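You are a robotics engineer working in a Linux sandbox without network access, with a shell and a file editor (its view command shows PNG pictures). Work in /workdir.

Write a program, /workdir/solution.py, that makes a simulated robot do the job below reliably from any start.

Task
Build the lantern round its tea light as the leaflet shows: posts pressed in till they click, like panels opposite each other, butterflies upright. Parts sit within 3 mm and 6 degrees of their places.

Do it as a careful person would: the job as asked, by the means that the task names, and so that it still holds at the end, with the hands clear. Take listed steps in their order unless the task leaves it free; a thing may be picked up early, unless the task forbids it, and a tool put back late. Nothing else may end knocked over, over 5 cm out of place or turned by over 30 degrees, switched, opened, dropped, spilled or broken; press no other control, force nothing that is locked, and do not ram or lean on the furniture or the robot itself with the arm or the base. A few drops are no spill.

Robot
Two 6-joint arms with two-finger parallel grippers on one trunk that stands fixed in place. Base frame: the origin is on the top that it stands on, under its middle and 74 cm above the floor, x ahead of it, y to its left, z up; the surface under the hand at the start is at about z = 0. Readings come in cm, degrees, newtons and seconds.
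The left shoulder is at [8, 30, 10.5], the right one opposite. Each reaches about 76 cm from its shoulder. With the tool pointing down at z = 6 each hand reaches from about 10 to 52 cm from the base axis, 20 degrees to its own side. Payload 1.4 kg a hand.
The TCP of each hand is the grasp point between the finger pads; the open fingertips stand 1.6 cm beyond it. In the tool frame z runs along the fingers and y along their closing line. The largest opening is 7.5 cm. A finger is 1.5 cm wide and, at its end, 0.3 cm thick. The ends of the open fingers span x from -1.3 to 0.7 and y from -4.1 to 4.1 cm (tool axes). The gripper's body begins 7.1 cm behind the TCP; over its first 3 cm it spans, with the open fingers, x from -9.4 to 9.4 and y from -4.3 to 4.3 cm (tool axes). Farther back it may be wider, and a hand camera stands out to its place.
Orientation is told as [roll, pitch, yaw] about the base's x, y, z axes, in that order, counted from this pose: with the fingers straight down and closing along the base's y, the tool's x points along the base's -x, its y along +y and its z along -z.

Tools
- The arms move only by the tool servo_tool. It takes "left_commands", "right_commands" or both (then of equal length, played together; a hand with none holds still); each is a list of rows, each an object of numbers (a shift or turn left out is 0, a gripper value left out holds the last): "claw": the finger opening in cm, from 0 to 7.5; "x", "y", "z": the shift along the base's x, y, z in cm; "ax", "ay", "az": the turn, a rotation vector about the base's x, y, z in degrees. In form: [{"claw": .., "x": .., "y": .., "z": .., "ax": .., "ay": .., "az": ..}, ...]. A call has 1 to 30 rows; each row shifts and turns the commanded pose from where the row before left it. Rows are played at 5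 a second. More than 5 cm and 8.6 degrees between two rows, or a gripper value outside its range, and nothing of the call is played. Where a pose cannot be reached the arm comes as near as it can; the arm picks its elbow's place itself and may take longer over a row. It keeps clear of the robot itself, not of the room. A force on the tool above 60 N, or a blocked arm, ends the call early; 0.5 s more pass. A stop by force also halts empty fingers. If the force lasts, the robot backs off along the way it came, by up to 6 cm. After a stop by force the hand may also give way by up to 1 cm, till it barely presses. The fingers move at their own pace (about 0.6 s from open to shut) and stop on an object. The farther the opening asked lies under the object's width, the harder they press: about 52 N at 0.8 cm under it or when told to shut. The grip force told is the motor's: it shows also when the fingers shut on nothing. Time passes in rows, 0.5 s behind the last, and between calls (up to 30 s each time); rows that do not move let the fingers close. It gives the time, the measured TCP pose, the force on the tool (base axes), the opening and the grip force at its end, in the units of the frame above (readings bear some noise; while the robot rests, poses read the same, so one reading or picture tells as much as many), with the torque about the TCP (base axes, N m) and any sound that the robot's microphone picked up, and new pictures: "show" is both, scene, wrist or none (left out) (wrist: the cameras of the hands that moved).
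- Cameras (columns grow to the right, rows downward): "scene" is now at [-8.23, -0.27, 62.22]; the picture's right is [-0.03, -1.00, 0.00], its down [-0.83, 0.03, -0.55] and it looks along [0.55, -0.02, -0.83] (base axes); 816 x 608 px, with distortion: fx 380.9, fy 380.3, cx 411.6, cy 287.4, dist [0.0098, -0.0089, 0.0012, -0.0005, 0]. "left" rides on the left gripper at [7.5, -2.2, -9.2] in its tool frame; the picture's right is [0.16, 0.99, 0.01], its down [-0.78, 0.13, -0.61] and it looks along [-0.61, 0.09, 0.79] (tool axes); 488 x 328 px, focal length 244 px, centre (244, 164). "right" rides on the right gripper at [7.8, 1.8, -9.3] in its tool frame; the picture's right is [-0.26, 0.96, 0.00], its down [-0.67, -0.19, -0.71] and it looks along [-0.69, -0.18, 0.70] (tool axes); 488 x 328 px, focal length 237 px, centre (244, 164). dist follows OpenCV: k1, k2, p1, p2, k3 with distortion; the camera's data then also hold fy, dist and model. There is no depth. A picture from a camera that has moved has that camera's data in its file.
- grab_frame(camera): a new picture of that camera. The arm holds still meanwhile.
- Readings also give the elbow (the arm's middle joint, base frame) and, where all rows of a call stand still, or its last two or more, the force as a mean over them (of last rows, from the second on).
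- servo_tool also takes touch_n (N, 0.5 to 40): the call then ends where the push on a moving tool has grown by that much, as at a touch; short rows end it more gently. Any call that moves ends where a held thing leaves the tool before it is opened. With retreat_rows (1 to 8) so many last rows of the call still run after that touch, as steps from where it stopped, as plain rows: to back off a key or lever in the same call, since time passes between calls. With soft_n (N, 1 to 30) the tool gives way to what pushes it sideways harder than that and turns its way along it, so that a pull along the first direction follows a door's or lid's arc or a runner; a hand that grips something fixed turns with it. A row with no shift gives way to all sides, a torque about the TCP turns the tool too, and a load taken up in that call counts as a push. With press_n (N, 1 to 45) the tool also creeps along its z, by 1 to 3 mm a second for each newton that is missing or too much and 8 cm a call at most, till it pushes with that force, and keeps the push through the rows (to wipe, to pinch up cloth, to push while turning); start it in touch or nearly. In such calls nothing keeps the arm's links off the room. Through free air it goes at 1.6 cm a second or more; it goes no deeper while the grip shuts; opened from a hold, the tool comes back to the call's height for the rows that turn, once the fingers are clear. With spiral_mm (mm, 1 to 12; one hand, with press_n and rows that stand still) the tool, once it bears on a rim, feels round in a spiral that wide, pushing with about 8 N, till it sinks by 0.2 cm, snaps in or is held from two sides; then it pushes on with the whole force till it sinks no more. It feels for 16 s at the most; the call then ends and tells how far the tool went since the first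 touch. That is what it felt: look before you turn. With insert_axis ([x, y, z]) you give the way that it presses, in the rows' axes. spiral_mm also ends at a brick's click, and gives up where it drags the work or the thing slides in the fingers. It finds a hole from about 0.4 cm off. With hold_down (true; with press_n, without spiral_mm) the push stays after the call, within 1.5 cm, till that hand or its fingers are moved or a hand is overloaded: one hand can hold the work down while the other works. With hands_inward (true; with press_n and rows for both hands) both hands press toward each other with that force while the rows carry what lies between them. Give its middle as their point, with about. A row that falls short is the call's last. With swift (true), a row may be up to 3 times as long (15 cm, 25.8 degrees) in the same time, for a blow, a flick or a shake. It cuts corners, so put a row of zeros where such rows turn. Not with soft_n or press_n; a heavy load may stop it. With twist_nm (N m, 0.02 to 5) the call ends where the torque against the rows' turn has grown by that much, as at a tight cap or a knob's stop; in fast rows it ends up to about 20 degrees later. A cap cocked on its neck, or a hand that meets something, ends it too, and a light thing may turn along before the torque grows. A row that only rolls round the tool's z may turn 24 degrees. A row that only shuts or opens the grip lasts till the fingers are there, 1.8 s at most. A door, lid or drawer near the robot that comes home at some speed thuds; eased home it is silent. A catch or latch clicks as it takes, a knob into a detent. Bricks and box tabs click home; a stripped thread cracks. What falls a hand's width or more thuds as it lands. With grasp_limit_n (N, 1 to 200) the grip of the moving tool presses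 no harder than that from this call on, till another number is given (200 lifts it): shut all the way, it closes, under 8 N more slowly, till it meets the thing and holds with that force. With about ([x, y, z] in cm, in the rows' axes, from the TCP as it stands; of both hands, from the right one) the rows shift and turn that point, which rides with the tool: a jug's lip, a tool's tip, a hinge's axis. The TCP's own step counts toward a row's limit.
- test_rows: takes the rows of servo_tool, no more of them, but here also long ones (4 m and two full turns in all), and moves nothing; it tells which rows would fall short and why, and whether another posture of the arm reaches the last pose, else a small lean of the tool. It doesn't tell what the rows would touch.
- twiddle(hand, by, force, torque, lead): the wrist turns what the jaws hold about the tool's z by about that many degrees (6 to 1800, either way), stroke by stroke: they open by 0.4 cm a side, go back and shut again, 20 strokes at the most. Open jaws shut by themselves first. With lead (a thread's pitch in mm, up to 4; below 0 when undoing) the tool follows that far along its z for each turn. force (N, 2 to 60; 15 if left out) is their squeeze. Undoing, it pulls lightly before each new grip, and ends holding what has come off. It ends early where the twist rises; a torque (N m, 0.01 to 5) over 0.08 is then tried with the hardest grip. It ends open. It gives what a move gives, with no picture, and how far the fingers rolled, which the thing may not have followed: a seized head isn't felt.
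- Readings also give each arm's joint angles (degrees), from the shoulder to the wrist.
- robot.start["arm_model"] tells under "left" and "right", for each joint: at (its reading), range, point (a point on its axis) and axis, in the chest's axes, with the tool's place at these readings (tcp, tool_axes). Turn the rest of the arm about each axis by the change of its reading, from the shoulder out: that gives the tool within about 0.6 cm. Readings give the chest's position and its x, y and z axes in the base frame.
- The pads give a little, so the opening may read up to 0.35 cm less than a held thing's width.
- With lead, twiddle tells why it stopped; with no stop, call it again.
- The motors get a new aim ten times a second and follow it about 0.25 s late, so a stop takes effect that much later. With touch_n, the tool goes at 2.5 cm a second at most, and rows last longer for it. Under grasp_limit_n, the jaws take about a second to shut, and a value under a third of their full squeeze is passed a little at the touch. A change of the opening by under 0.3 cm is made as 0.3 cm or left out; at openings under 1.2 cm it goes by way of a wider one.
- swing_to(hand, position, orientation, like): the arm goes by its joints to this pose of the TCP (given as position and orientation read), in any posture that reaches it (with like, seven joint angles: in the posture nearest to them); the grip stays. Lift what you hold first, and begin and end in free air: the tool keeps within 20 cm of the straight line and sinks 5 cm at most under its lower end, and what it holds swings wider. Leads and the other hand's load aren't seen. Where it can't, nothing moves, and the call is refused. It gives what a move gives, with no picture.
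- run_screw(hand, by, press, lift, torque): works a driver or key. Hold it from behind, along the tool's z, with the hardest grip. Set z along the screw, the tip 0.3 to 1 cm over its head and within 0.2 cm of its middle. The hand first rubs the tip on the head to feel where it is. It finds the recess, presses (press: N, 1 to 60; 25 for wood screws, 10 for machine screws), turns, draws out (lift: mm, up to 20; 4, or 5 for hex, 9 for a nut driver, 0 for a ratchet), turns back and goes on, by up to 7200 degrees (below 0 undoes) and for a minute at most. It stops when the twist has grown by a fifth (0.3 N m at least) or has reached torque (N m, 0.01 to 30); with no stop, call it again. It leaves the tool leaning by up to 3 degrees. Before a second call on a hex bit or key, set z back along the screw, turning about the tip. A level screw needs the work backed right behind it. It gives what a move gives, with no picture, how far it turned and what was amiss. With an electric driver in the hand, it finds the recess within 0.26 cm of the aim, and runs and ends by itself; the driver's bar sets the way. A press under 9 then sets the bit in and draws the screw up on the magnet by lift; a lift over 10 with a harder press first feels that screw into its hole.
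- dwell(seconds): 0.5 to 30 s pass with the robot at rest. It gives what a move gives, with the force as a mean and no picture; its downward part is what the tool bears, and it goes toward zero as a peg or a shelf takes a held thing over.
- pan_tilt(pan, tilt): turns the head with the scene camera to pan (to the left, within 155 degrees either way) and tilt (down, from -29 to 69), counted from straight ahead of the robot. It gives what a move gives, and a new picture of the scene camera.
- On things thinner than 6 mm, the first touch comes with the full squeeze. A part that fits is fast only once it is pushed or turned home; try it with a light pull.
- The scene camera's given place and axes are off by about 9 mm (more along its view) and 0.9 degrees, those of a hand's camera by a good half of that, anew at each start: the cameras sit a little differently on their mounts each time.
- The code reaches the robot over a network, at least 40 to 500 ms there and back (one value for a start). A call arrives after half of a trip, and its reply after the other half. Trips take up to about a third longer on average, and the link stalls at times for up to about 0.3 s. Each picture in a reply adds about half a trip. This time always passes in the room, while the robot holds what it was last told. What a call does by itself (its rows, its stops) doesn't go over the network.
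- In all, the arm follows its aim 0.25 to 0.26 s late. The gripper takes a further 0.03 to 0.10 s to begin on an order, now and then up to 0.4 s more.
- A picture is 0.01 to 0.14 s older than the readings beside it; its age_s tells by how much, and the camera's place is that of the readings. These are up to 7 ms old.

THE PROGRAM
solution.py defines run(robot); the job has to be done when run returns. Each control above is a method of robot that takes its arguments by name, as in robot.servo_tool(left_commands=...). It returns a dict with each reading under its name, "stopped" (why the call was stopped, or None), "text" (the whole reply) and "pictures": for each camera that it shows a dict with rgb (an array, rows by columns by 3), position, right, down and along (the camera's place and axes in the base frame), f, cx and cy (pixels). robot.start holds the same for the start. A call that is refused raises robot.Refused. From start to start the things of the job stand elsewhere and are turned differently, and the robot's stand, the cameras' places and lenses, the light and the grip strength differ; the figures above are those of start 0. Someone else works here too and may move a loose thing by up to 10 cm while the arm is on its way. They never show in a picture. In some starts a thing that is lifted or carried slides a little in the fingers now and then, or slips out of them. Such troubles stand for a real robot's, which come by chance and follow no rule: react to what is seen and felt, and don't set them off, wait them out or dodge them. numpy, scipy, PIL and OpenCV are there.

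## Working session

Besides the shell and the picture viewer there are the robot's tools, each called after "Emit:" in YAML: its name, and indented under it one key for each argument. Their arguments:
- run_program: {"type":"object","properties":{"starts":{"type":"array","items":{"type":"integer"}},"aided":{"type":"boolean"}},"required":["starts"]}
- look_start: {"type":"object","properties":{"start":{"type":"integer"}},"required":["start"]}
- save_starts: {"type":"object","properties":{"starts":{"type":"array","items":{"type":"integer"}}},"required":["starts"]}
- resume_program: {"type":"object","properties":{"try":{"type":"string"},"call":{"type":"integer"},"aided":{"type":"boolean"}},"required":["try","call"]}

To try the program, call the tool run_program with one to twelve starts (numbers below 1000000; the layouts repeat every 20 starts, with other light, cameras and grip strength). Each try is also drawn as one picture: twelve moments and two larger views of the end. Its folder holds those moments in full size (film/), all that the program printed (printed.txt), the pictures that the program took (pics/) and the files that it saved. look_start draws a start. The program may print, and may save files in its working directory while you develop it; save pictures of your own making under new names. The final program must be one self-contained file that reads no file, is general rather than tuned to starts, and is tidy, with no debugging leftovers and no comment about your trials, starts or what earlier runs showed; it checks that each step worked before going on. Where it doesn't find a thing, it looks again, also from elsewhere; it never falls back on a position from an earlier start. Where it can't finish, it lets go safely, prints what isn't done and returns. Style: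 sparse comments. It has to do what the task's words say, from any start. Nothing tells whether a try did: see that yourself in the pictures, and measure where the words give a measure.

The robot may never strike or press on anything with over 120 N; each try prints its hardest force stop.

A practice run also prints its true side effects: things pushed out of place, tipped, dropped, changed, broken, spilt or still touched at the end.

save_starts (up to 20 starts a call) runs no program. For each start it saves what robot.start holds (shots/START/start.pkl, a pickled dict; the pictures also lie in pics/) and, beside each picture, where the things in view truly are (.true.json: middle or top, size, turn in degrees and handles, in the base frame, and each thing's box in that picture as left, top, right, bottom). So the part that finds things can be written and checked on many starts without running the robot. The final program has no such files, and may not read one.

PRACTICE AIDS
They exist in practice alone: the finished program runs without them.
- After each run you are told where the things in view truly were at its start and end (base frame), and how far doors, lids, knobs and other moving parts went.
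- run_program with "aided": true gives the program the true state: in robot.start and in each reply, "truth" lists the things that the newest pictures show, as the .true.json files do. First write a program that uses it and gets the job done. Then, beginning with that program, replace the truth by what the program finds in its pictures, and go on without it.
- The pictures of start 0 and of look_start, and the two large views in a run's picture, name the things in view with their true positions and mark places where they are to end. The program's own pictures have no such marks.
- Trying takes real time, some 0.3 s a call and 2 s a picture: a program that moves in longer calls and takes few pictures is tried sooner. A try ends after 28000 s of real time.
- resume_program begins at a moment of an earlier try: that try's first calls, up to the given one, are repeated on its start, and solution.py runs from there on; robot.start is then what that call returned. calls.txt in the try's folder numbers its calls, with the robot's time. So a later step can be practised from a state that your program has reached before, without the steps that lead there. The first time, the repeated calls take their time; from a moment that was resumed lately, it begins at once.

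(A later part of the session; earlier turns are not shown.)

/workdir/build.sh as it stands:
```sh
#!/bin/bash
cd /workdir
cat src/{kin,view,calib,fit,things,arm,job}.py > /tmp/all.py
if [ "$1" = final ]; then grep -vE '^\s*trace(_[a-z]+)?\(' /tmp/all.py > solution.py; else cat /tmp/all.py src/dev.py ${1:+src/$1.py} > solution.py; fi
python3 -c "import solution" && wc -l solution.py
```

```bash
cd /workdir && cp final_v15.py solution.py && cat src/stand1.py && echo ---- && grep -n "" runs/058_start251/out.txt | cut -c1-170 | sed -n 1,70p
```

```text
def _run(robot):
    b=Builder(robot);b.survey();rng=np.random.default_rng(int(abs(robot.start['left_position'][0])*1000));k=b.lantern.k
    pans=[p for p in b.rack.parts if isinstance(p,Panel)]
    sides=[upright([0,0,0],yaw)@shift(np.array([0,SOCKET,BASE_TOP+Panel.height])*k) for yaw in (0,90,180,270)]
    for part in (pans[2+int(rng.integers(2))],pans[int(rng.integers(2))]):
        try:
            seat=min(sides,key=lambda s:b.plan(part,s)[0])
            b.take(*b.choose(b.source([part]),seat));arm=b.busy;home=part.origin
            y=(inv(b.rack.T)@home)[1,3];R=b.rack.T[:3,:3]
            d=R@[rng.uniform(-0.3,1.2),(-np.sign(y) if abs(y)>4 else rng.choice([-1,1]))*rng.uniform(1.2,1.7),0]
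            arm.line(shift(d)@arm.tool);arm.look()
            foot=(arm.tool@b.hold@part.foot)[2,3]
            arm.line(shift(Z*(rng.uniform(1.5,2.3)-foot))@arm.tool);arm.grip(1.2);arm.line(shift(Z*7)@arm.tool);arm.grip(0)
            b.back_off(seat);b.park(arm)
            r=robot.grab_frame(camera='scene')
            trace('LEFT',part.name,home[:3,3]+d,[(t['centre'],t['tilt'],t['yaw']) for t in r['truth'] if part.colour in t['name'] and 'panel' in t['name']])
            for attempt in range(3):
                try:
                    if attempt: b.back_off(seat)
                    if not b.held: b.fetch([part],seat)
                    b.inspect(b.busy,part);print('retaken',part.name,attempt);trace('RETAKEN',b.hold[:3,3]);break
                except Failed as e: trace('TROUBLE',e);print(e)
            if b.held:
                part.origin=min((home@t for t in part.alike),key=lambda T:norm(gap(T,part.origin)));b.set_down(b.busy,part)
        except (Failed,robot.Refused) as e: trace('TROUBLE',e);print('fixture:',e)
    b.leave()
----
1:view 0 scene True 
2:view 1 scene True 
3:candidates base [(0.86, 28.0, -5.0), (0.34, 21.0, -26.0), (0.34, 31.0, -28.0), (0.32, 29.0, -23.0)]
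4:lantern 0.98 149 1.02
5:scale 1.02 1.02 []
6:view 2 scene True 
7:candidates rack [(0.67, 18.0, 12.0), (0.42, 21.0, 13.0), (0.36, 25.0, -26.0), (0.34, 19.0, 4.0)]
8:view 3 scene True 
9:candidates roof [(0.69, 31.0, -28.0), (0.49, 26.0, -31.0)]
10:landmark [-1.99 -0.01  0.  ] 0.98 194
11:view 4 right True 13.2
12:landmark [ 0.   -0.01  0.  ] 0.99 204
13:view 5 right True 16.8
14:landmark [ 0.01  0.   -0.  ] 0.99 206
15:view 6 right True 22.3
16:landmark [ 0.   -0.01 -0.  ] 0.99 206
17:view 7 right True 27.3
18:scale 1.02 1.02 ['purple panel', 'purple panel', 'teal panel', 'teal panel', 'post', 'post', 'post', 'post']
19:view 8 right True 36.1
20:spot teal panel 0.97 84 [ 0.43  0.09 -0.   -0.6   3.39 -0.5 ]
21:PLAN teal panel 2.23 right [-0.38  0.   -2.79] 16.0
22:view 9 right True 39.8
23:spot teal panel 0.94 83 [-0.04  0.01  0.    0.09 -0.56  0.02]
24:view 10 right True 45.5
25:at [-0.02  0.02 -0.05 -0.58 -0.14  0.16] [-0.39 -0.07  0.    0.49 -2.84  0.  ]
26:view 11 right True 63.6
27:ALONG 1555 24.02 11.0 2.18
28:play [-0.24 -2.    2.    0.   -1.41  0.71] [ 0.06  0.06  0.1  -0.13  0.04 -0.03] [0.14 0.05 0.03 0.03 0.08 0.08]
29:view 12 right True 66.5
30:LEFT teal panel [12.71 12.73  9.47] [([14.0, 13.4, 5.2], 0, -80.0), ([20.7, 16.1, 5.2], 3, -80.0)]
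31:view 13 right True 96.0
32:spot teal panel 0.51 35 [ 1.05 -1.28 -0.   -0.02  0.25 -9.05]
33:play [-0.25 -0.25  0.   -2.    0.   -1.35] [ 0.    0.    0.03  0.03 -0.11  0.09] [0.14 0.04 0.05 0.03 0.08 0.08]
34:view 14 right True 98.4
35:spot teal panel 0.51 36 [ 1.19 -0.89 -0.   -0.02  0.22 -7.35]
36:landmark [-1.99 -1.99 -0.  ] 0.99 207
37:view 15 left True 115.2
38:landmark [ 0.01  0.01 -0.  ] 0.99 208
39:view 16 left True 118.6
40:landmark [0.01 0.   0.  ] 0.99 213
41:view 17 left True 123.9
42:landmark [ 0.01  0.01 -0.  ] 0.99 212
43:view 18 left True 129.0
44:view 19 left True 133.2
45:spot teal panel 0.91 73 [ 1.63 -1.32 -0.   -0.01  0.04 -0.56]
46:PLAN teal panel 4.58 right [-2.58  0.   -1.79] 16.0
47:view 20 right True 148.3
48:spot teal panel 0.94 93 [-0.11  0.08  0.    0.08 -0.53  0.69]
49:view 21 right True 157.5
50:at [ 0.04 -0.03  0.09  0.31  0.01 -0.02] [ 0.07  0.01  0.   -0.08  0.49 -0.  ]
51:view 22 right True 162.8
52:ALONG 2035 19.57 6.87 2.85
53:view 23 right True 168.8
54:track True 0.98 183 [-0.01  0.    0.   -0.05]
55:slips 0.03 0.86 0.88
56:slips 0.05 0.86 0.89
57:gauge 0.86 133 [ 0.01 -0.01  0.05  0.08 -0.02 -0.23]
58:RETAKEN [-2.99 -0.01 -1.17]
59:view 24 right True 177.9
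60:play [1.5  1.23 0.   1.55 1.69 1.28] [-0.32 -0.08 -0.01  0.02 -0.04 -0.06] [0.14 0.04 0.05 0.03 0.08 0.07]
61:view 25 right True 198.4
62:view 26 right False 235.7
63:spot purple panel 0.97 95 [ 0.68  0.06 -0.   -0.59  3.73 -0.78]
64:PLAN purple panel 2.48 left [-0.38  0.   -2.79] 16.0
65:view 27 left True 250.6
66:spot purple panel 0.97 89 [-0.21 -0.08 -0.   -0.    0.12  0.28]
67:view 28 left True 257.5
68:at [-0.    0.02 -0.01  0.02 -0.33 -0.1 ] [-0.53 -0.08  0.    0.58 -3.85 -0.  ]
69:view 29 left True 264.2
70:ALONG 1777 27.13 11.46 2.37
```

```bash
cd /workdir && cat chk.py && python3 chk.py 057; for d in runs/057_start*; do echo "$d: $(cat $d/printed.txt 2>/dev/null | tr '\n' '|' | cut -c1-200)"; done
```

```text
import sys,glob,json,cv2,numpy as np,os
tiles=[]
for d in sorted(glob.glob(f'runs/{sys.argv[1]}_*')):
    F=sorted(glob.glob(d+'/pics/*.png'),key=lambda f:int(os.path.basename(f).split('_')[0]))
    if len(F)<20: continue
    W=[f for f in F if 'scene' not in f]
    print(d[5:],len(W),'wrist; scene at',[os.path.basename(f)[:3] for f in F if 'scene' in f])
    z=[json.load(open(f[:-3]+'json'))['position'][2] for f in W]
    i=max(range(len(W)-16,len(W)),key=lambda i:z[i]+0.05*i)
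    im=cv2.resize(cv2.imread(W[i]),(440,296));cv2.putText(im,d[-3:]+' '+os.path.basename(W[i])[:3],(5,290),0,0.7,(0,255,255),2);tiles.append(im)
while len(tiles)%3: tiles.append(tiles[0]*0)
cv2.imwrite('v/a.png',np.vstack([np.hstack(tiles[i:i+3]) for i in range(0,len(tiles),3)]))
057_start240 111 wrist; scene at ['000', '001', '004', '005', '006', '007', '024', '478', '498', '505', '508']
057_start242 108 wrist; scene at ['000', '001', '004', '005', '006', '007', '023', '426', '451', '455', '459', '464', '468', '471']
057_start243 113 wrist; scene at ['000', '001', '004', '005', '006', '007', '023', '471', '488', '494', '497']
057_start246 108 wrist; scene at ['000', '001', '004', '005', '006', '007', '023', '467']
057_start247 106 wrist; scene at ['000', '001', '004', '005', '006', '007', '024', '491']
057_start249 104 wrist; scene at ['000', '001', '004', '005', '006', '007', '024', '470', '487', '493', '496']
057_start250 109 wrist; scene at ['000', '001', '004', '005', '006', '007', '023', '493', '512', '521', '524']
057_start251 357 wrist; scene at ['000', '001', '004', '005', '006', '007', '023', '302', '314', '370', '383', '439', '448', '500', '512', '566', '575', '627', '638', '691', '700', '749', '759', '812', '822', '874', '885', '934', '943', '100', '101']
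057_start252 107 wrist; scene at ['000', '001', '004', '005', '006', '007', '024', '456']
057_start253 107 wrist; scene at ['000', '001', '004', '005', '006', '007', '024', '439', '456', '463', '466']
057_start256 105 wrist; scene at ['000', '001', '004', '005', '006', '007', '023', '494', '513', '518', '524', '527']
057_start261 120 wrist; scene at ['000', '001', '004', '005', '006', '007', '023', '497', '500', '540', '543']
runs/057_start240: The lantern is built.|
runs/057_start242: The lantern is built.|
runs/057_start243: The lantern is built.|
runs/057_start246: The lantern is built.|
runs/057_start247: The lantern is built.|
runs/057_start249: The lantern is built.|
runs/057_start250: The lantern is built.|
runs/057_start251: Stopped: the fallen teal panel is not to be found. Not built in: teal panel, purple panel, purple panel, roof.|
runs/057_start252: The lantern is built.|
runs/057_start253: The lantern is built.|
runs/057_start256: The lantern is built.|
runs/057_start261: The lantern is built.|
```

```bash
cd /workdir && cmp solution.py final_v15.py && echo "solution = v15"; sed -n 165,205p src/job.py; sed -n 625,680p src/job.py
```

```text
solution = v15
                self.rack.move(T)
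                return view
        raise Failed("the rack is not to be found")

    def find_loose(self, *guises):
        """Finds a part that may be anywhere, makes sure of it from close by, and gives the guise that fits."""
        for view in self.outlooks():
            for part in guises:
                found = [T for T in self.candidates(part, view) if part.plausible(view, T, self.standing(0.05))]
                for part.T in found[:2]:
                    self.forget(part)
                    self.things.append(part)
                    middle = part.T[:3, 3] - Z * min(part.height / 2, 2.7)
                    for turn in (30, -30):
                        if self.in_sight(middle, 23, turn):
                            part.sighting = self.close_up(middle, 23, turn)
                            seen = part.spot(part.sighting, 3, self.standing(0.05))
                            if seen and not self.lantern.mimics(part, part.T):
                                return part
                    self.forget(part)
        if guises[0].needed > 0.7:
            guises[0].needed -= 0.08
        raise Failed(f"the {guises[0].name} is not to be found")

    def find_standing(self, panel):
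        """Tells whether a panel that is not in its place stands close by."""
        middle, others = panel.T[:3, 3] - Z * 3, self.standing(0.3)
        views = [self.close_up(middle, 28, turn) for turn in (55, 0, -55) if self.in_sight(middle, 28, turn)]
        if len(views) < 2:
            return False
        fit = StrayPanel(panel.T, panel.k, panel.colour).near(views, others)
        trace('standing', fit.share, fit.count, fit.T[:3, 3], fit.T[:3, 2], heading(fit.T))
        if fit.share < 0.65 or fit.count < 80 or clearance(apply(fit.T, [-Z * 4]), others)[0] < 0.3:
            return False
        panel.T, panel.spread, panel.sighting, panel.opening = fit.T, panel.ASKEW, views[-1], 1.5
        self.things.append(panel)
        return True

    def survey(self):
        leaflet = Leaflet(shift(MIDDLE + X * 17))
        score, leaflet.T = leaflet.scan(self.overview(), 24)[0]
        return sorted((way for way in ways if way[0] < np.inf), key=first)

    def plan_offer(self, lying, seat):
        """The arm, turn and grip that pick a lying part up, and its pose for the hand-over, if there is one."""
        part, picks = lying.part, self.picks(lying, lying.grips())
        resorts = picks or self.picks(lying, lying.odd_grips(self.boxes(lying)))
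        if not resorts:
            raise Failed(f"the {lying.name} lies where it cannot be picked up")
        tried, best = [], (np.inf, *resorts[0][1:], None)
        for cost, giver, turn, grip in picks:
            tried.append((giver, grip[1, 1] > 0))
            if tried.count(tried[-1]) in (1, 3, 6) and cost + 4 < best[0]:
                for station in islice(self.stations(giver, lying, grip), 0, 18, 3):
                    part.T = station @ lying.standing
                    giving = giver.boxes(giver.reach(station @ grip), lying.width)
                    taking = self.plan(part, seat, [self.other(giver)], giving)[0]
                    best = min(best, (cost + taking, giver, turn, grip, station), key=first)
        return best[1:]

    def retrieve(self, part, seat):
        """Finds a part that has fallen over; unless it leans steeply, one hand holds it out for the other."""
        if isinstance(part, Panel) and part.T[2, 2] > 0.85 and self.find_standing(part):
            return
        lying = part.lying = part.lying or part.fallen()
        if part.origin is None:
            part.origin = part.T
        for arm in self.arms:
            if not arm.model.ready:
                self.engage(arm)
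        found = self.find_loose(lying, part) if isinstance(part, Post) else self.find_loose(lying)
        for turn in (-35, 35):
            view = self.close_up(found.T[:3, 3], 23, turn)
            if found.confirm(view, self.standing(0.05)):
                found.sighting = view
        if found is part:
            return
        part.T, part.spread, part.sighting = lying.T @ lying.standing, part.ASKEW, None
        self.forget(lying)
        if self.plan(part, seat)[0] < np.inf:
            self.things.append(part)
            return
        self.things.append(lying)
        giver, turn, grip, station = self.plan_offer(lying, seat)
        lying.T = lying.T @ turn
        self.engage(giver)
        self.take(giver, lying, grip)
        if station is None:
            self.set_down(giver, lying)
            raise Failed(f"the {lying.name} could not be handed over as it lay")
        trace("OFFER", giver.hand, round(grip[1, 1]), round(np.degrees(np.arcsin(grip[0, 2]))), station[:3, 3], round(np.degrees(np.arcsin(station[2, 0]))))
        giver.travel(station @ inv(self.hold), self.obstacles(giver))
        part.T = giver.tool @ self.hold @ lying.standing
        self.things.append(part)
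        self.held, giver.offers = None, lying
        for turn in (0, 40, -40):
            view = self.close_up(part.T[:3, 3], 18, turn)
```

View /workdir/v/a.png

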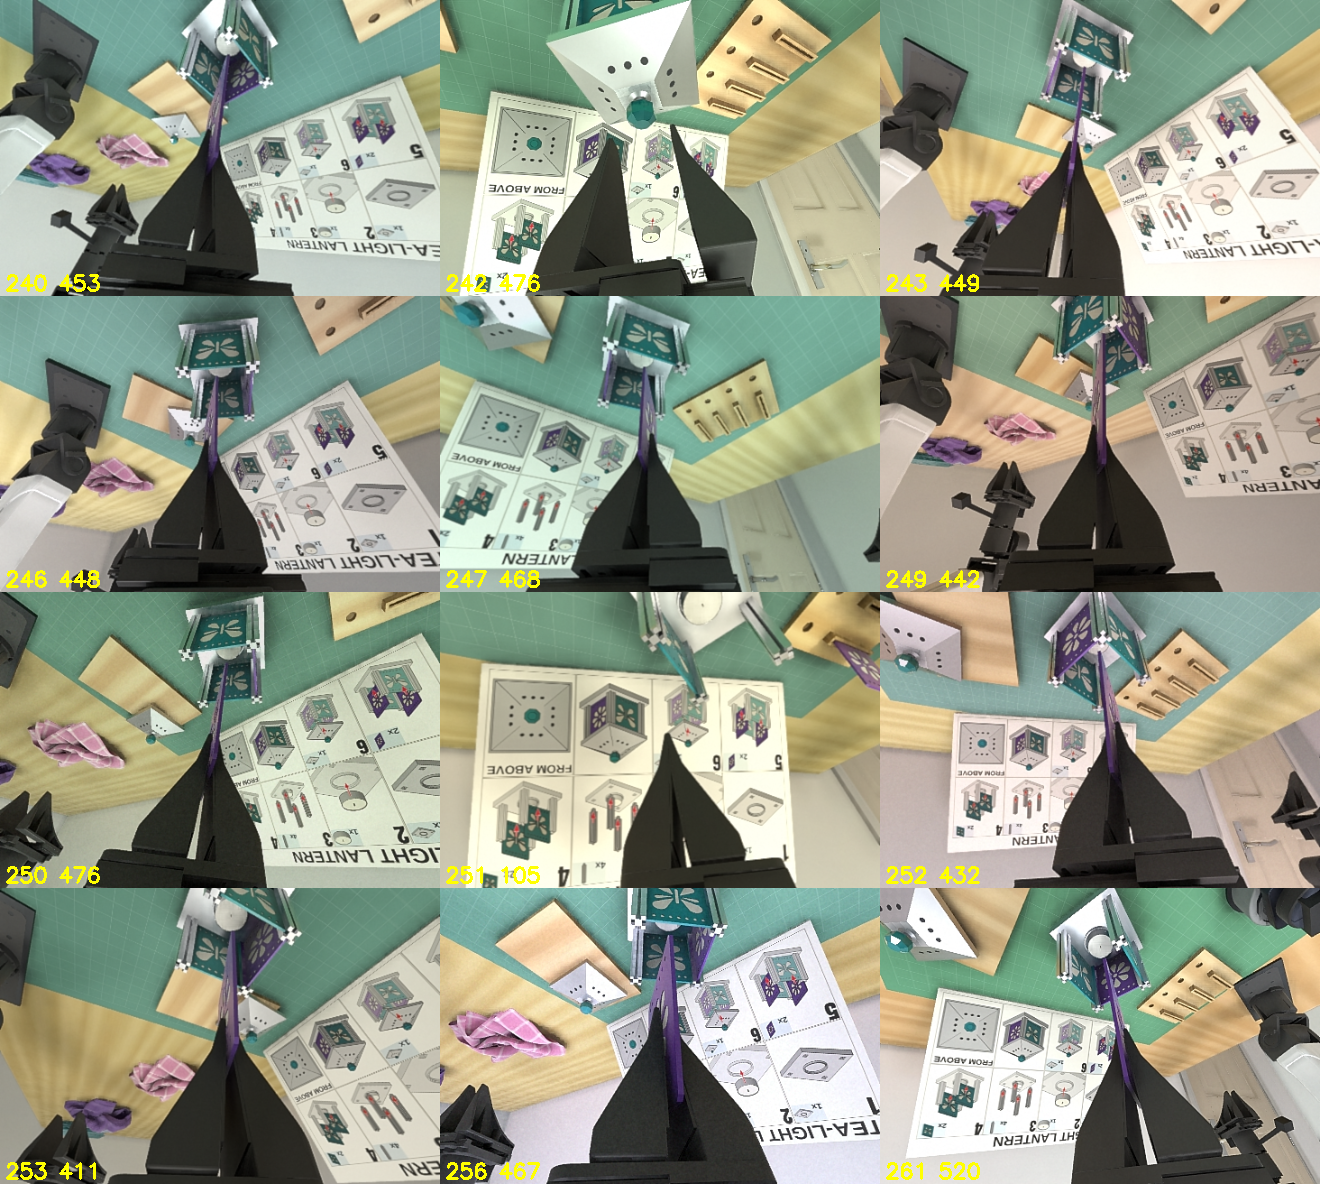

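```bash
cd /workdir && ./build.sh final && python3 lint.py; rm -rf src_v16; cp -r src src_v16; cp solution.py final_v16.py; grep -nE "trace|open\(|truth|pickle" solution.py | head; ls runs/057_start261/pics | grep png | sort -n | awk -F_ '$1>=470 && $1<=525' | tr '\n' ' '; cat mont1.py
```

```text
2413 solution.py
never read [('run', 2399), ('_', 494)]
unused in plausible {'T', 'hiding'}
unused in odd_grips {'boxes'}
default never passed __init__ k
476_left.png 482_left.png 484_left.png 493_left.png 496_left.png 497_scene.png 499_left.png 500_scene.png 502_left.png 506_right.png 510_right.png 517_right.png 520_right.png 522_right.png 525_right.png import sys,glob,cv2,numpy as np
out,run=sys.argv[1:3];ims=[]
for n in sys.argv[3:]:
    f=sorted(glob.glob(f'runs/{run}/pics/{n}_*.png'))[0]
    im=cv2.resize(cv2.imread(f),(640,430));cv2.putText(im,n,(5,25),0,0.9,(0,255,255),2);ims.append(im)
while len(ims)%2: ims.append(ims[0]*0)
cv2.imwrite(f'v/{out}.png',np.vstack([np.hstack(ims[i:i+2]) for i in range(0,len(ims),2)]))
```

```bash
cd /workdir && python3 mont1.py b 057_start261 476 484 493 497 499 510
```

```text
(no output)
```

Emit:
run_program:
  starts: [251,280,281,282,283,284,285,286,287,290,291,294]

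```text
start 251: the program ran to its end; ended at 891 s after 517 calls; force stops 0; side effects: none; picture: runs/059_start251/film.png
truly, at the start (base frame, cm): square lantern base middle [29.4, -3.9, 0.9], turned -25.0 degrees; teal butterfly panel middle [12.6, 14.7, 5.2], turned -80.0 degrees; purple flower panel middle [16.6, 15.4, 5.2], turned -80.0 degrees; teal butterfly panel middle [20.7, 16.1, 5.2], turned -80.0 degrees; purple flower panel middle [24.7, 16.8, 5.2], turned -80.0 degrees; white wax tea light middle [22.4, -32.1, 1.7], turned 43.0 degrees; lantern roof middle [32.9, -26.4, 3.7], turned -142.0 degrees; grooved post middle [13.6, 7.7, 5.2], turned -31.0 degrees; grooved post middle [17.6, 8.4, 5.2], turned 176.0 degrees; grooved post middle [21.7, 9.1, 5.2], turned 139.0 degrees; grooved post middle [25.7, 9.8, 5.2], turned -84.0 degrees; roof board middle [27.2, -25.2, 0.5], turned -67.0 degrees; pink napkin middle [35.1, -54.6, 1.5], its own corners [[32.0, -58.3, 0.0], [25.7, -53.4, 0.0], [29.4, -44.5, 0.0], [47.6, -61.0, 0.0]], 32% lying open; panel rack middle [18.8, 13.4, 1.1], turned -80.0 degrees; lantern leaflet middle [48.6, 0.1, 12.8], turned -69.0 degrees
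truly, at the end (base frame, cm): square lantern base middle [29.4, -3.8, 0.9], turned -25.0 degrees; teal butterfly panel middle [32.8, -5.4, 5.6], turned -115.0 degrees; purple flower panel middle [30.9, -0.5, 5.6], turned -25.0 degrees; teal butterfly panel middle [26.0, -2.3, 5.6], turned -115.0 degrees; purple flower panel middle [27.8, -7.2, 5.6], turned -25.0 degrees; lantern roof middle [29.3, -3.8, 12.2], turned -115.0 degrees; grooved post middle [27.6, 1.1, 5.3], turned -25.0 degrees; grooved post middle [24.5, -5.6, 5.3], turned 155.0 degrees; grooved post middle [34.3, -2.1, 5.3], turned 155.0 degrees; grooved post middle [31.2, -8.8, 5.3], turned -114.0 degrees; pink napkin middle [35.1, -54.6, 1.5], its own corners [[32.0, -58.3, 0.0], [25.7, -53.4, 0.0], [29.4, -44.5, 0.0], [47.6, -61.0, 0.0]], 32% lying open; roof board middle [27.2, -25.2, 0.5], turned -67.0 degrees; panel rack middle [18.9, 13.4, 1.1], turned -80.0 degrees
The lantern is built.

start 280: the program ran to its end; ended at 847 s after 471 calls; force stops 0; side effects: none; picture: runs/059_start280/film.png
truly, at the start (base frame, cm): square lantern base middle [24.5, -2.5, 0.9], turned -96.0 degrees; teal butterfly panel middle [24.1, 19.4, 5.1], turned -92.0 degrees; purple flower panel middle [27.9, 19.3, 5.1], turned -92.0 degrees; teal butterfly panel middle [31.9, 19.2, 5.1], turned -92.0 degrees; purple flower panel middle [36.1, 19.0, 5.1], turned -92.0 degrees; white wax tea light middle [24.7, -16.5, 1.8], turned 24.0 degrees; lantern roof middle [31.1, -28.0, 3.7], turned -120.0 degrees; grooved post middle [23.6, 12.6, 5.1], turned 153.0 degrees; grooved post middle [27.6, 12.4, 5.1], turned 121.0 degrees; grooved post middle [31.6, 12.3, 5.1], turned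 -52.0 degrees; grooved post middle [35.7, 12.2, 5.1], turned -61.0 degrees; roof board middle [28.1, -21.5, 0.5], turned -102.0 degrees; panel rack middle [29.8, 16.9, 1.1], turned -92.0 degrees; lantern leaflet middle [57.0, -8.5, 13.1], turned -94.0 degrees; pink napkin middle [27.9, -54.4, 1.5], its own corners [[23.9, -57.2, 0.0], [19.1, -50.8, 0.0], [25.0, -43.2, 0.0], [38.3, -63.8, 0.0]], 32% lying open
truly, at the end (base frame, cm): square lantern base middle [24.5, -2.5, 0.9], turned -95.0 degrees; teal butterfly panel middle [24.1, -6.1, 5.5], turned -5.0 degrees; purple flower panel middle [28.1, -2.8, 5.5], turned -95.0 degrees; teal butterfly panel middle [24.8, 1.1, 5.5], turned -5.0 degrees; purple flower panel middle [20.9, -2.1, 5.5], turned -95.0 degrees; lantern roof middle [24.6, -2.6, 12.0], turned -5.0 degrees; grooved post middle [21.2, 1.4, 5.2], turned 175.0 degrees; grooved post middle [20.6, -5.8, 5.2], turned -4.0 degrees; grooved post middle [28.4, 0.8, 5.2], turned 176.0 degrees; grooved post middle [27.8, -6.5, 5.2], turned 174.0 degrees; pink napkin middle [27.9, -54.4, 1.5], its own corners [[23.9, -57.2, 0.0], [19.1, -50.8, 0.0], [25.0, -43.2, 0.0], [38.3, -63.8, 0.0]], 32% lying open; roof board middle [28.1, -21.5, 0.5], turned -102.0 degrees; panel rack middle [29.8, 16.9, 1.1], turned -92.0 degrees
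The lantern is built.

start 281: the program ran to its end; ended at 1063 s after 488 calls; force stops 0; side effects: none; picture: runs/059_start281/film.png
truly, at the start (base frame, cm): square lantern base middle [20.6, -10.6, 0.5], turned -15.0 degrees; teal butterfly panel middle [11.7, 13.4, 4.7], turned -78.0 degrees; purple flower panel middle [15.4, 14.2, 4.7], turned -78.0 degrees; teal butterfly panel middle [19.6, 15.0, 4.7], turned -78.0 degrees; purple flower panel middle [23.3, 15.8, 4.7], turned -78.0 degrees; white wax tea light middle [22.8, -21.6, 1.3], turned 20.0 degrees; lantern roof middle [33.3, -29.6, 3.2], turned -41.0 degrees; grooved post middle [12.9, 6.6, 4.7], turned -64.0 degrees; grooved post middle [16.8, 7.4, 4.7], turned 140.0 degrees; grooved post middle [20.8, 8.3, 4.7], turned -144.0 degrees; grooved post middle [24.7, 9.1, 4.7], turned 130.0 degrees; roof board middle [27.5, -26.1, 0.1], turned -85.0 degrees; lantern leaflet middle [47.2, -4.5, 11.9], turned -72.0 degrees; panel rack middle [17.9, 12.3, 0.7], turned -78.0 degrees; pink napkin middle [37.7, -57.1, 1.1], its own corners [[34.7, -61.0, -0.4], [28.2, -56.2, -0.4], [31.6, -47.2, -0.4], [50.4, -63.1, -0.4]], 32% lying open
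truly, at the end (base frame, cm): square lantern base middle [20.6, -10.6, 0.5], turned -14.0 degrees; teal butterfly panel middle [24.2, -11.4, 5.1], turned -104.0 degrees; purple flower panel middle [19.7, -14.1, 5.1], turned 166.0 degrees; teal butterfly panel middle [17.1, -9.6, 5.1], turned -104.0 degrees; purple flower panel middle [21.5, -7.1, 5.1], turned -14.0 degrees; lantern roof middle [20.7, -10.5, 11.6], turned 76.0 degrees; grooved post middle [18.0, -6.2, 4.8], turned -105.0 degrees; grooved post middle [16.2, -13.2, 4.8], turned 75.0 degrees; grooved post middle [25.0, -8.0, 4.8], turned -105.0 degrees; grooved post middle [23.2, -15.0, 4.8], turned 165.0 degrees; roof board middle [27.5, -26.1, 0.1], turned -85.0 degrees; pink napkin middle [37.7, -57.1, 1.1], its own corners [[34.7, -61.0, -0.4], [28.2, -56.2, -0.4], [31.6, -47.2, -0.4], [50.4, -63.1, -0.4]], 32% lying open; panel rack middle [17.8, 12.3, 0.7], turned -78.0 degrees
The lantern is built.

start 282: the program ran to its end; ended at 903 s after 520 calls; force stops 0; side effects: none; picture: runs/059_start282/film.png
truly, at the start (base frame, cm): square lantern base middle [28.0, -1.0, 0.9], turned 39.0 degrees; teal butterfly panel middle [27.2, 18.2, 5.0], turned -91.0 degrees; purple flower panel middle [23.3, 18.3, 5.0], turned -91.0 degrees; teal butterfly panel middle [31.4, 18.1, 5.0], turned -91.0 degrees; purple flower panel middle [35.3, 18.0, 5.0], turned -91.0 degrees; white wax tea light middle [25.4, -19.1, 1.7], turned 39.0 degrees; lantern roof middle [37.3, -16.8, 3.3], turned 100.0 degrees; grooved post middle [23.1, 11.5, 5.0], turned -94.0 degrees; grooved post middle [27.1, 11.4, 5.0], turned -59.0 degrees; grooved post middle [31.0, 11.3, 5.0],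 turned -107.0 degrees; grooved post middle [35.0, 11.2, 5.0], turned -66.0 degrees; roof board middle [29.5, -22.5, 0.4], turned -87.0 degrees; panel rack middle [29.1, 15.9, 1.0], turned -91.0 degrees; lantern leaflet middle [52.9, 6.1, 12.6], turned -88.0 degrees; pink napkin middle [33.1, -55.3, 1.5], its own corners [[29.3, -58.4, 0.0], [24.0, -52.4, 0.0], [29.2, -44.3, 0.0], [44.2, -63.8, 0.0]], 32% lying open
truly, at the end (base frame, cm): square lantern base middle [28.1, -1.0, 0.9], turned 39.0 degrees; teal butterfly panel middle [25.3, -3.2, 5.4], turned -51.0 degrees; purple flower panel middle [30.3, -3.8, 5.4], turned -141.0 degrees; teal butterfly panel middle [30.8, 1.2, 5.4], turned -51.0 degrees; purple flower panel middle [25.8, 1.8, 5.4], turned -141.0 degrees; lantern roof middle [28.1, -1.0, 11.7], turned 129.0 degrees; grooved post middle [33.1, -1.6, 5.1], turned -141.0 degrees; grooved post middle [23.0, -0.5, 5.1], turned -51.0 degrees; grooved post middle [28.6, 4.0, 5.1], turned -141.0 degrees; grooved post middle [27.5, -6.1, 5.1], turned -141.0 degrees; pink napkin middle [33.1, -55.3, 1.5], its own corners [[29.3, -58.4, 0.0], [24.0, -52.4, 0.0], [29.2, -44.3, 0.0], [44.2, -63.8, 0.0]], 32% lying open; roof board middle [29.5, -22.5, 0.4], turned -87.0 degrees; panel rack middle [29.2, 15.9, 1.0], turned -91.0 degrees
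The lantern is built.

start 283: the program ran to its end; ended at 1224 s after 596 calls; force stops 0; side effects: none; picture: runs/059_start283/film.png
truly, at the start (base frame, cm): square lantern base middle [22.8, -1.1, 0.4], turned 16.0 degrees; teal butterfly panel middle [18.4, 18.2, 4.6], turned -78.0 degrees; purple flower panel middle [22.4, 19.0, 4.6], turned -78.0 degrees; teal butterfly panel middle [26.3, 19.9, 4.6], turned -78.0 degrees; purple flower panel middle [30.3, 20.7, 4.6], turned -78.0 degrees; white wax tea light middle [38.5, -26.0, 1.2], turned 57.0 degrees; lantern roof middle [35.7, -16.4, 3.1], turned 5.0 degrees; grooved post middle [19.8, 11.4, 4.6], turned -148.0 degrees; grooved post middle [23.7, 12.3, 4.6], turned -155.0 degrees; grooved post middle [27.7, 13.1, 4.6], turned 179.0 degrees; grooved post middle [31.7, 13.9, 4.6], turned 11.0 degrees; roof board middle [31.8, -22.4, -0.1], turned -80.0 degrees; panel rack middle [24.8, 17.2, 0.5], turned -78.0 degrees; pink napkin middle [44.2, -53.1, 1.0], its own corners [[41.1, -56.9, -0.5], [34.7, -52.1, -0.5], [38.2, -43.2, -0.5], [56.8, -59.1, -0.5]], 32% lying open; lantern leaflet middle [56.1, -4.5, 12.3], turned -82.0 degrees
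truly, at the end (base frame, cm): square lantern base middle [22.8, -1.1, 0.4], turned 16.0 degrees; teal butterfly panel middle [23.8, -4.6, 5.0], turned -164.0 degrees; purple flower panel middle [26.3, -0.1, 5.0], turned -74.0 degrees; teal butterfly panel middle [21.8, 2.4, 5.0], turned 16.0 degrees; purple flower panel middle [19.3, -2.1, 5.0], turned -74.0 degrees; lantern roof middle [22.8, -1.2, 11.5], turned 106.0 degrees; grooved post middle [27.3, -3.7, 4.7], turned -74.0 degrees; grooved post middle [18.3, 1.4, 4.7], turned -165.0 degrees; grooved post middle [25.3, 3.4, 4.7], turned -74.0 degrees; grooved post middle [20.3, -5.6, 4.7], turned -74.0 degrees; pink napkin middle [44.2, -53.1, 1.0], its own corners [[41.1, -56.9, -0.5], [34.7, -52.1, -0.5], [38.2, -43.2, -0.5], [56.8, -59.1, -0.5]], 32% lying open; roof board middle [31.8, -22.4, -0.1], turned -80.0 degrees; panel rack middle [24.8, 17.2, 0.5], turned -78.0 degrees
The lantern is built.

start 284: the program ran to its end; ended at 1054 s after 597 calls; force stops 0; side effects: none; picture: runs/059_start284/film.png
truly, at the start (base frame, cm): square lantern base middle [25.4, 0.4, 0.1], turned 99.0 degrees; teal butterfly panel middle [28.0, 20.4, 4.3], turned -113.0 degrees; purple flower panel middle [31.7, 18.9, 4.3], turned -113.0 degrees; teal butterfly panel middle [35.4, 17.3, 4.3], turned -113.0 degrees; purple flower panel middle [39.1, 15.8, 4.3], turned -113.0 degrees; white wax tea light middle [21.9, -18.1, 1.0], turned 58.0 degrees; lantern roof middle [33.6, -14.9, 2.6], turned 121.0 degrees; grooved post middle [25.1, 14.1, 4.3], turned 115.0 degrees; grooved post middle [28.9, 12.6, 4.3], turned 72.0 degrees; grooved post middle [32.6, 11.0, 4.3], turned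 -178.0 degrees; grooved post middle [36.3, 9.5, 4.3], turned -19.0 degrees; panel rack middle [32.5, 16.0, 0.3], turned -113.0 degrees; roof board middle [26.7, -20.3, -0.3], turned -91.0 degrees; lantern leaflet middle [55.0, -4.3, 12.1], turned -104.0 degrees; pink napkin middle [22.0, -53.2, 0.7], its own corners [[17.8, -55.5, -0.8], [13.7, -48.6, -0.8], [20.4, -41.7, -0.8], [31.4, -63.7, -0.8]], 32% lying open
truly, at the end (base frame, cm): square lantern base middle [25.4, 0.4, 0.1], turned 99.0 degrees; teal butterfly panel middle [26.0, -3.2, 4.7], turned 9.0 degrees; purple flower panel middle [29.0, 1.0, 4.7], turned -81.0 degrees; teal butterfly panel middle [24.9, 4.0, 4.7], turned 9.0 degrees; purple flower panel middle [21.8, -0.2, 4.7], turned 99.0 degrees; lantern roof middle [25.5, 0.4, 11.2], turned -171.0 degrees; grooved post middle [28.4, 4.5, 4.4], turned 99.0 degrees; grooved post middle [29.6, -2.7, 4.4], turned 9.0 degrees; grooved post middle [21.2, 3.4, 4.4], turned 99.0 degrees; grooved post middle [22.4, -3.8, 4.4], turned -81.0 degrees; pink napkin middle [22.0, -53.2, 0.7], its own corners [[17.8, -55.5, -0.8], [13.7, -48.6, -0.8], [20.4, -41.7, -0.8], [31.4, -63.7, -0.8]], 32% lying open; roof board middle [26.7, -20.3, -0.3], turned -91.0 degrees; panel rack middle [32.5, 16.0, 0.3], turned -113.0 degrees
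The lantern is built.

start 285: the program ran to its end; ended at 1022 s after 552 calls; force stops 0; side effects: none; picture: runs/059_start285/film.png
truly, at the start (base frame, cm): square lantern base middle [20.5, -12.8, 0.3], turned 77.0 degrees; teal butterfly panel middle [22.1, 12.8, 4.4], turned -99.0 degrees; purple flower panel middle [25.9, 12.2, 4.4], turned -99.0 degrees; teal butterfly panel middle [30.0, 11.6, 4.4], turned -99.0 degrees; purple flower panel middle [33.8, 11.0, 4.4], turned -99.0 degrees; white wax tea light middle [14.5, -29.9, 1.3], turned -19.0 degrees; lantern roof middle [26.3, -34.0, 3.2], turned 91.0 degrees; grooved post middle [21.1, 6.2, 4.4], turned 178.0 degrees; grooved post middle [24.9, 5.6, 4.4], turned -12.0 degrees; grooved post middle [28.7, 5.0, 4.4], turned -161.0 degrees; grooved post middle [32.6, 4.4, 4.4], turned -116.0 degrees; roof board middle [22.1, -29.5, 0.0], turned -97.0 degrees; lantern leaflet middle [51.9, -9.6, 12.6], turned -95.0 degrees; panel rack middle [27.5, 9.7, 0.5], turned -99.0 degrees; pink napkin middle [20.7, -61.1, 1.0], its own corners [[16.5, -63.6, -0.5], [12.2, -56.8, -0.5], [18.7, -49.7, -0.5], [30.3, -71.3, -0.5]], 32% lying open
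truly, at the end (base frame, cm): square lantern base middle [20.6, -12.6, 0.3], turned 77.0 degrees; purple flower panel middle [17.2, -11.9, 4.8], turned -103.0 degrees; lantern roof middle [20.7, -12.6, 11.1], turned 167.0 degrees; grooved post middle [16.4, -15.3, 4.5], turned 167.0 degrees; grooved post middle [18.0, -8.4, 4.5], turned -102.0 degrees; roof board middle [22.1, -29.5, 0.0], turned -97.0 degrees; pink napkin middle [20.7, -61.1, 1.0], its own corners [[16.5, -63.6, -0.5], [12.2, -56.8, -0.5], [18.7, -49.7, -0.5], [30.3, -71.3, -0.5]], 32% lying open; panel rack middle [27.5, 9.7, 0.5], turned -99.0 degrees; lantern leaflet middle [51.9, -9.6, 12.6], turned -95.0 degrees
The lantern is built.

start 286: the program ran to its end; ended at 888 s after 497 calls; force stops 0; side effects: none; picture: runs/059_start286/film.png
truly, at the start (base frame, cm): square lantern base middle [22.6, -3.8, 0.0], turned -51.0 degrees; teal butterfly panel middle [22.8, 16.1, 4.1], turned -103.0 degrees; purple flower panel middle [26.6, 15.2, 4.1], turned -103.0 degrees; teal butterfly panel middle [30.4, 14.3, 4.1], turned -103.0 degrees; purple flower panel middle [34.1, 13.4, 4.1], turned -103.0 degrees; white wax tea light middle [15.8, -15.4, 0.9], turned 29.0 degrees; lantern roof middle [25.7, -18.8, 2.7], turned 25.0 degrees; grooved post middle [21.1, 9.7, 4.1], turned 86.0 degrees; grooved post middle [24.8, 8.8, 4.1], turned 93.0 degrees; grooved post middle [28.6, 7.9, 4.1], turned 140.0 degrees; grooved post middle [32.4, 7.0, 4.1], turned 82.0 degrees; roof board middle [22.7, -18.8, -0.4], turned -87.0 degrees; lantern leaflet middle [48.2, -16.4, 11.8], turned -97.0 degrees; panel rack middle [27.8, 12.7, 0.2], turned -103.0 degrees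; pink napkin middle [15.8, -55.1, 0.7], its own corners [[11.4, -57.2, -0.8], [7.7, -50.1, -0.8], [14.7, -43.6, -0.8], [24.6, -66.1, -0.8]], 32% lying open
truly, at the end (base frame, cm): square lantern base middle [22.6, -3.8, 0.0], turned -51.0 degrees; teal butterfly panel middle [20.4, -1.1, 4.5], turned -141.0 degrees; purple flower panel middle [19.8, -6.1, 4.5], turned -51.0 degrees; teal butterfly panel middle [24.8, -6.6, 4.5], turned -141.0 degrees; purple flower panel middle [25.3, -1.6, 4.5], turned -51.0 degrees; lantern roof middle [22.5, -3.8, 10.8], turned 39.0 degrees; grooved post middle [27.5, -4.3, 4.2], turned 129.0 degrees; grooved post middle [22.1, -8.8, 4.2], turned 129.0 degrees; grooved post middle [17.6, -3.3, 4.2], turned -140.0 degrees; grooved post middle [23.1, 1.1, 4.2], turned 39.0 degrees; pink napkin middle [15.8, -55.1, 0.7], its own corners [[11.4, -57.2, -0.8], [7.7, -50.1, -0.8], [14.7, -43.6, -0.8], [24.6, -66.1, -0.8]], 32% lying open; roof board middle [22.7, -18.8, -0.4], turned -87.0 degrees; panel rack middle [27.7, 12.7, 0.2], turned -103.0 degrees; lantern leaflet middle [48.2, -16.4, 11.8], turned -97.0 degrees
The lantern is built.

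start 287: the program ran to its end; ended at 1136 s after 562 calls; force stops 0; side effects: none; picture: runs/059_start287/film.png
truly, at the start (base frame, cm): square lantern base middle [30.5, -13.5, 0.6], turned 11.0 degrees; teal butterfly panel middle [29.1, 10.3, 4.7], turned -114.0 degrees; purple flower panel middle [32.7, 8.7, 4.7], turned -114.0 degrees; teal butterfly panel middle [36.2, 7.1, 4.7], turned -114.0 degrees; purple flower panel middle [39.8, 5.5, 4.7], turned -114.0 degrees; white wax tea light middle [23.4, -27.6, 1.4], turned -126.0 degrees; lantern roof middle [34.0, -30.5, 3.3], turned -141.0 degrees; grooved post middle [26.2, 4.2, 4.7], turned 130.0 degrees; grooved post middle [29.8, 2.6, 4.7], turned -154.0 degrees; grooved post middle [33.3, 1.1, 4.7], turned -83.0 degrees; grooved post middle [36.9, -0.5, 4.7], turned 36.0 degrees; roof board middle [29.0, -29.6, 0.2], turned -99.0 degrees; lantern leaflet middle [58.2, -15.1, 12.1], turned -92.0 degrees; panel rack middle [33.4, 6.0, 0.8], turned -114.0 degrees; pink napkin middle [26.6, -64.2, 1.2], its own corners [[22.4, -66.7, -0.3], [18.0, -60.0, -0.3], [24.4, -52.8, -0.3], [36.3, -74.3, -0.3]], 32% lying open
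truly, at the end (base frame, cm): square lantern base middle [30.5, -13.5, 0.6], turned 11.0 degrees; teal butterfly panel middle [29.9, -9.9, 5.1], turned -169.0 degrees; purple flower panel middle [27.0, -14.2, 5.1], turned -79.0 degrees; lantern roof middle [30.5, -13.5, 11.4], turned -169.0 degrees; grooved post middle [27.7, -17.6, 4.8], turned 101.0 degrees; grooved post middle [33.3, -9.3, 4.8], turned -78.0 degrees; grooved post middle [26.4, -10.7, 4.8], turned 11.0 degrees; roof board middle [29.0, -29.6, 0.2], turned -99.0 degrees; pink napkin middle [26.6, -64.2, 1.2], its own corners [[22.4, -66.7, -0.3], [18.0, -60.0, -0.3], [24.4, -52.8, -0.3], [36.3, -74.3, -0.3]], 32% lying open; panel rack middle [33.4, 5.9, 0.8], turned -114.0 degrees
The lantern is built.

start 290: the program ran to its end; ended at 884 s after 473 calls; force stops 0; side effects: none; picture: runs/059_start290/film.png
truly, at the start (base frame, cm): square lantern base middle [29.3, 1.1, 0.4], turned 151.0 degrees; teal butterfly panel middle [26.0, 23.6, 4.5], turned -101.0 degrees; purple flower panel middle [29.8, 22.9, 4.5], turned -101.0 degrees; teal butterfly panel middle [33.6, 22.2, 4.5], turned -101.0 degrees; purple flower panel middle [37.4, 21.4, 4.5], turned -101.0 degrees; white wax tea light middle [20.4, -18.6, 1.2], turned 54.0 degrees; lantern roof middle [34.2, -23.1, 2.9], turned -94.0 degrees; grooved post middle [24.5, 17.1, 4.5], turned 160.0 degrees; grooved post middle [28.3, 16.4, 4.5], turned -48.0 degrees; grooved post middle [32.2, 15.6, 4.5], turned 44.0 degrees; grooved post middle [36.0, 14.9, 4.5], turned 88.0 degrees; panel rack middle [31.1, 20.4, 0.5], turned -101.0 degrees; roof board middle [28.0, -18.6, 0.0], turned -90.0 degrees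; pink napkin middle [26.6, -49.9, 1.0], its own corners [[22.5, -52.5, -0.5], [18.0, -45.9, -0.5], [24.2, -38.6, -0.5], [36.6, -59.7, -0.5]], 32% lying open; lantern leaflet middle [53.4, 2.2, 11.8], turned -87.0 degrees
truly, at the end (base frame, cm): square lantern base middle [29.3, 1.1, 0.4], turned 151.0 degrees; teal butterfly panel middle [32.4, -0.5, 4.8], turned -119.0 degrees; purple flower panel middle [27.6, -1.9, 4.8], turned -29.0 degrees; teal butterfly panel middle [26.3, 2.9, 4.8], turned -119.0 degrees; purple flower panel middle [31.1, 4.2, 4.8], turned -29.0 degrees; lantern roof middle [29.4, 1.2, 11.1], turned -29.0 degrees; grooved post middle [30.7, -3.7, 4.5], turned 60.0 degrees; grooved post middle [28.0, 5.9, 4.5], turned 61.0 degrees; grooved post middle [24.5, -0.2, 4.5], turned 60.0 degrees; grooved post middle [34.1, 2.5, 4.5], turned 60.0 degrees; pink napkin middle [26.6, -49.9, 1.0], its own corners [[22.5, -52.5, -0.5], [18.0, -45.9, -0.5], [24.2, -38.6, -0.5], [36.6, -59.7, -0.5]], 32% lying open; panel rack middle [31.2, 20.4, 0.5], turned -101.0 degrees; roof board middle [28.0, -18.6, 0.0], turned -90.0 degrees
The lantern is built.

start 291: the program ran to its end; ended at 708 s after 394 calls; force stops 0; side effects: none; picture: runs/059_start291/film.png
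truly, at the start (base frame, cm): square lantern base middle [29.4, -3.9, 0.9], turned -25.0 degrees; teal butterfly panel middle [12.6, 14.7, 5.2], turned -80.0 degrees; purple flower panel middle [16.4, 15.3, 5.2], turned -80.0 degrees; teal butterfly panel middle [20.5, 16.0, 5.2], turned -80.0 degrees; purple flower panel middle [24.5, 16.8, 5.2], turned -80.0 degrees; white wax tea light middle [22.4, -32.1, 1.7], turned 43.0 degrees; lantern roof middle [32.9, -26.4, 3.7], turned -142.0 degrees; grooved post middle [13.6, 7.7, 5.2], turned -31.0 degrees; grooved post middle [17.6, 8.4, 5.2], turned 176.0 degrees; grooved post middle [21.7, 9.1, 5.2], turned 139.0 degrees; grooved post middle [25.7, 9.8, 5.2], turned -84.0 degrees; roof board middle [27.2, -25.2, 0.5], turned -67.0 degrees; pink napkin middle [35.1, -54.6, 1.5], its own corners [[32.0, -58.3, 0.0], [25.7, -53.4, 0.0], [29.4, -44.5, 0.0], [47.6, -61.0, 0.0]], 32% lying open; panel rack middle [18.8, 13.4, 1.1], turned -80.0 degrees; lantern leaflet middle [48.6, 0.1, 12.8], turned -69.0 degrees
truly, at the end (base frame, cm): square lantern base middle [29.4, -3.8, 0.9], turned -26.0 degrees; teal butterfly panel middle [26.1, -2.1, 5.6], turned -116.0 degrees; purple flower panel middle [30.9, -0.4, 5.6], turned -26.0 degrees; teal butterfly panel middle [32.7, -5.4, 5.6], turned -116.0 degrees; purple flower panel middle [27.7, -7.1, 5.6], turned -26.0 degrees; lantern roof middle [29.4, -3.8, 12.2], turned -116.0 degrees; grooved post middle [34.3, -2.1, 5.3], turned -25.0 degrees; grooved post middle [31.1, -8.8, 5.3], turned 155.0 degrees; grooved post middle [27.6, 1.2, 5.3], turned 154.0 degrees; grooved post middle [24.4, -5.5, 5.3], turned -116.0 degrees; pink napkin middle [35.1, -54.6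, 1.5], its own corners [[32.0, -58.3, 0.0], [25.7, -53.4, 0.0], [29.4, -44.5, 0.0], [47.6, -61.0, 0.0]], 32% lying open; roof board middle [27.2, -25.2, 0.5], turned -67.0 degrees; panel rack middle [18.9, 13.4, 1.1], turned -80.0 degrees
The lantern is built.

start 294: the program ran to its end; ended at 825 s after 442 calls; force stops 0; side effects: none; picture: runs/059_start294/film.png
truly, at the start (base frame, cm): square lantern base middle [28.0, -4.9, 0.0], turned 11.0 degrees; teal butterfly panel middle [16.1, 11.2, 4.2], turned -75.0 degrees; purple flower panel middle [20.0, 12.3, 4.2], turned -75.0 degrees; teal butterfly panel middle [23.9, 13.3, 4.2], turned -75.0 degrees; purple flower panel middle [27.8, 14.4, 4.2], turned -75.0 degrees; white wax tea light middle [28.0, -17.4, 1.0], turned 94.0 degrees; lantern roof middle [38.7, -16.1, 2.6], turned -49.0 degrees; grooved post middle [18.1, 4.6, 4.2], turned -23.0 degrees; grooved post middle [22.0, 5.6, 4.2], turned 159.0 degrees; grooved post middle [25.9, 6.7, 4.2], turned 67.0 degrees; grooved post middle [29.8, 7.7, 4.2], turned 118.0 degrees; roof board middle [31.8, -21.3, -0.4], turned -95.0 degrees; panel rack middle [22.8, 10.6, 0.1], turned -75.0 degrees; pink napkin middle [39.0, -56.2, 0.6], its own corners [[35.8, -59.9, -0.9], [29.5, -55.0, -0.9], [33.3, -46.1, -0.9], [51.5, -62.6, -0.9]], 32% lying open; lantern leaflet middle [54.5, -1.2, 11.7], turned -83.0 degrees
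truly, at the end (base frame, cm): square lantern base middle [28.0, -4.9, 0.0], turned 10.0 degrees; teal butterfly panel middle [27.4, -1.3, 4.6], turned -170.0 degrees; purple flower panel middle [31.5, -4.2, 4.6], turned -79.0 degrees; teal butterfly panel middle [28.7, -8.5, 4.6], turned -169.0 degrees; purple flower panel middle [24.4, -5.6, 4.6], turned -80.0 degrees; lantern roof middle [28.0, -4.9, 11.1], turned -80.0 degrees; grooved post middle [32.2, -7.8, 4.3], turned -170.0 degrees; grooved post middle [25.1, -9.1, 4.3], turned 10.0 degrees; grooved post middle [23.7, -2.0, 4.3], turned 101.0 degrees; grooved post middle [30.9, -0.6, 4.3], turned 100.0 degrees; pink napkin middle [39.0, -56.2, 0.6], its own corners [[35.8, -59.9, -0.9], [29.5, -55.0, -0.9], [33.3, -46.1, -0.9], [51.5, -62.6, -0.9]], 32% lying open; roof board middle [31.8, -21.3, -0.4], turned -95.0 degrees; panel rack middle [22.8, 10.6, 0.1], turned -75.0 degrees
The lantern is built.
```

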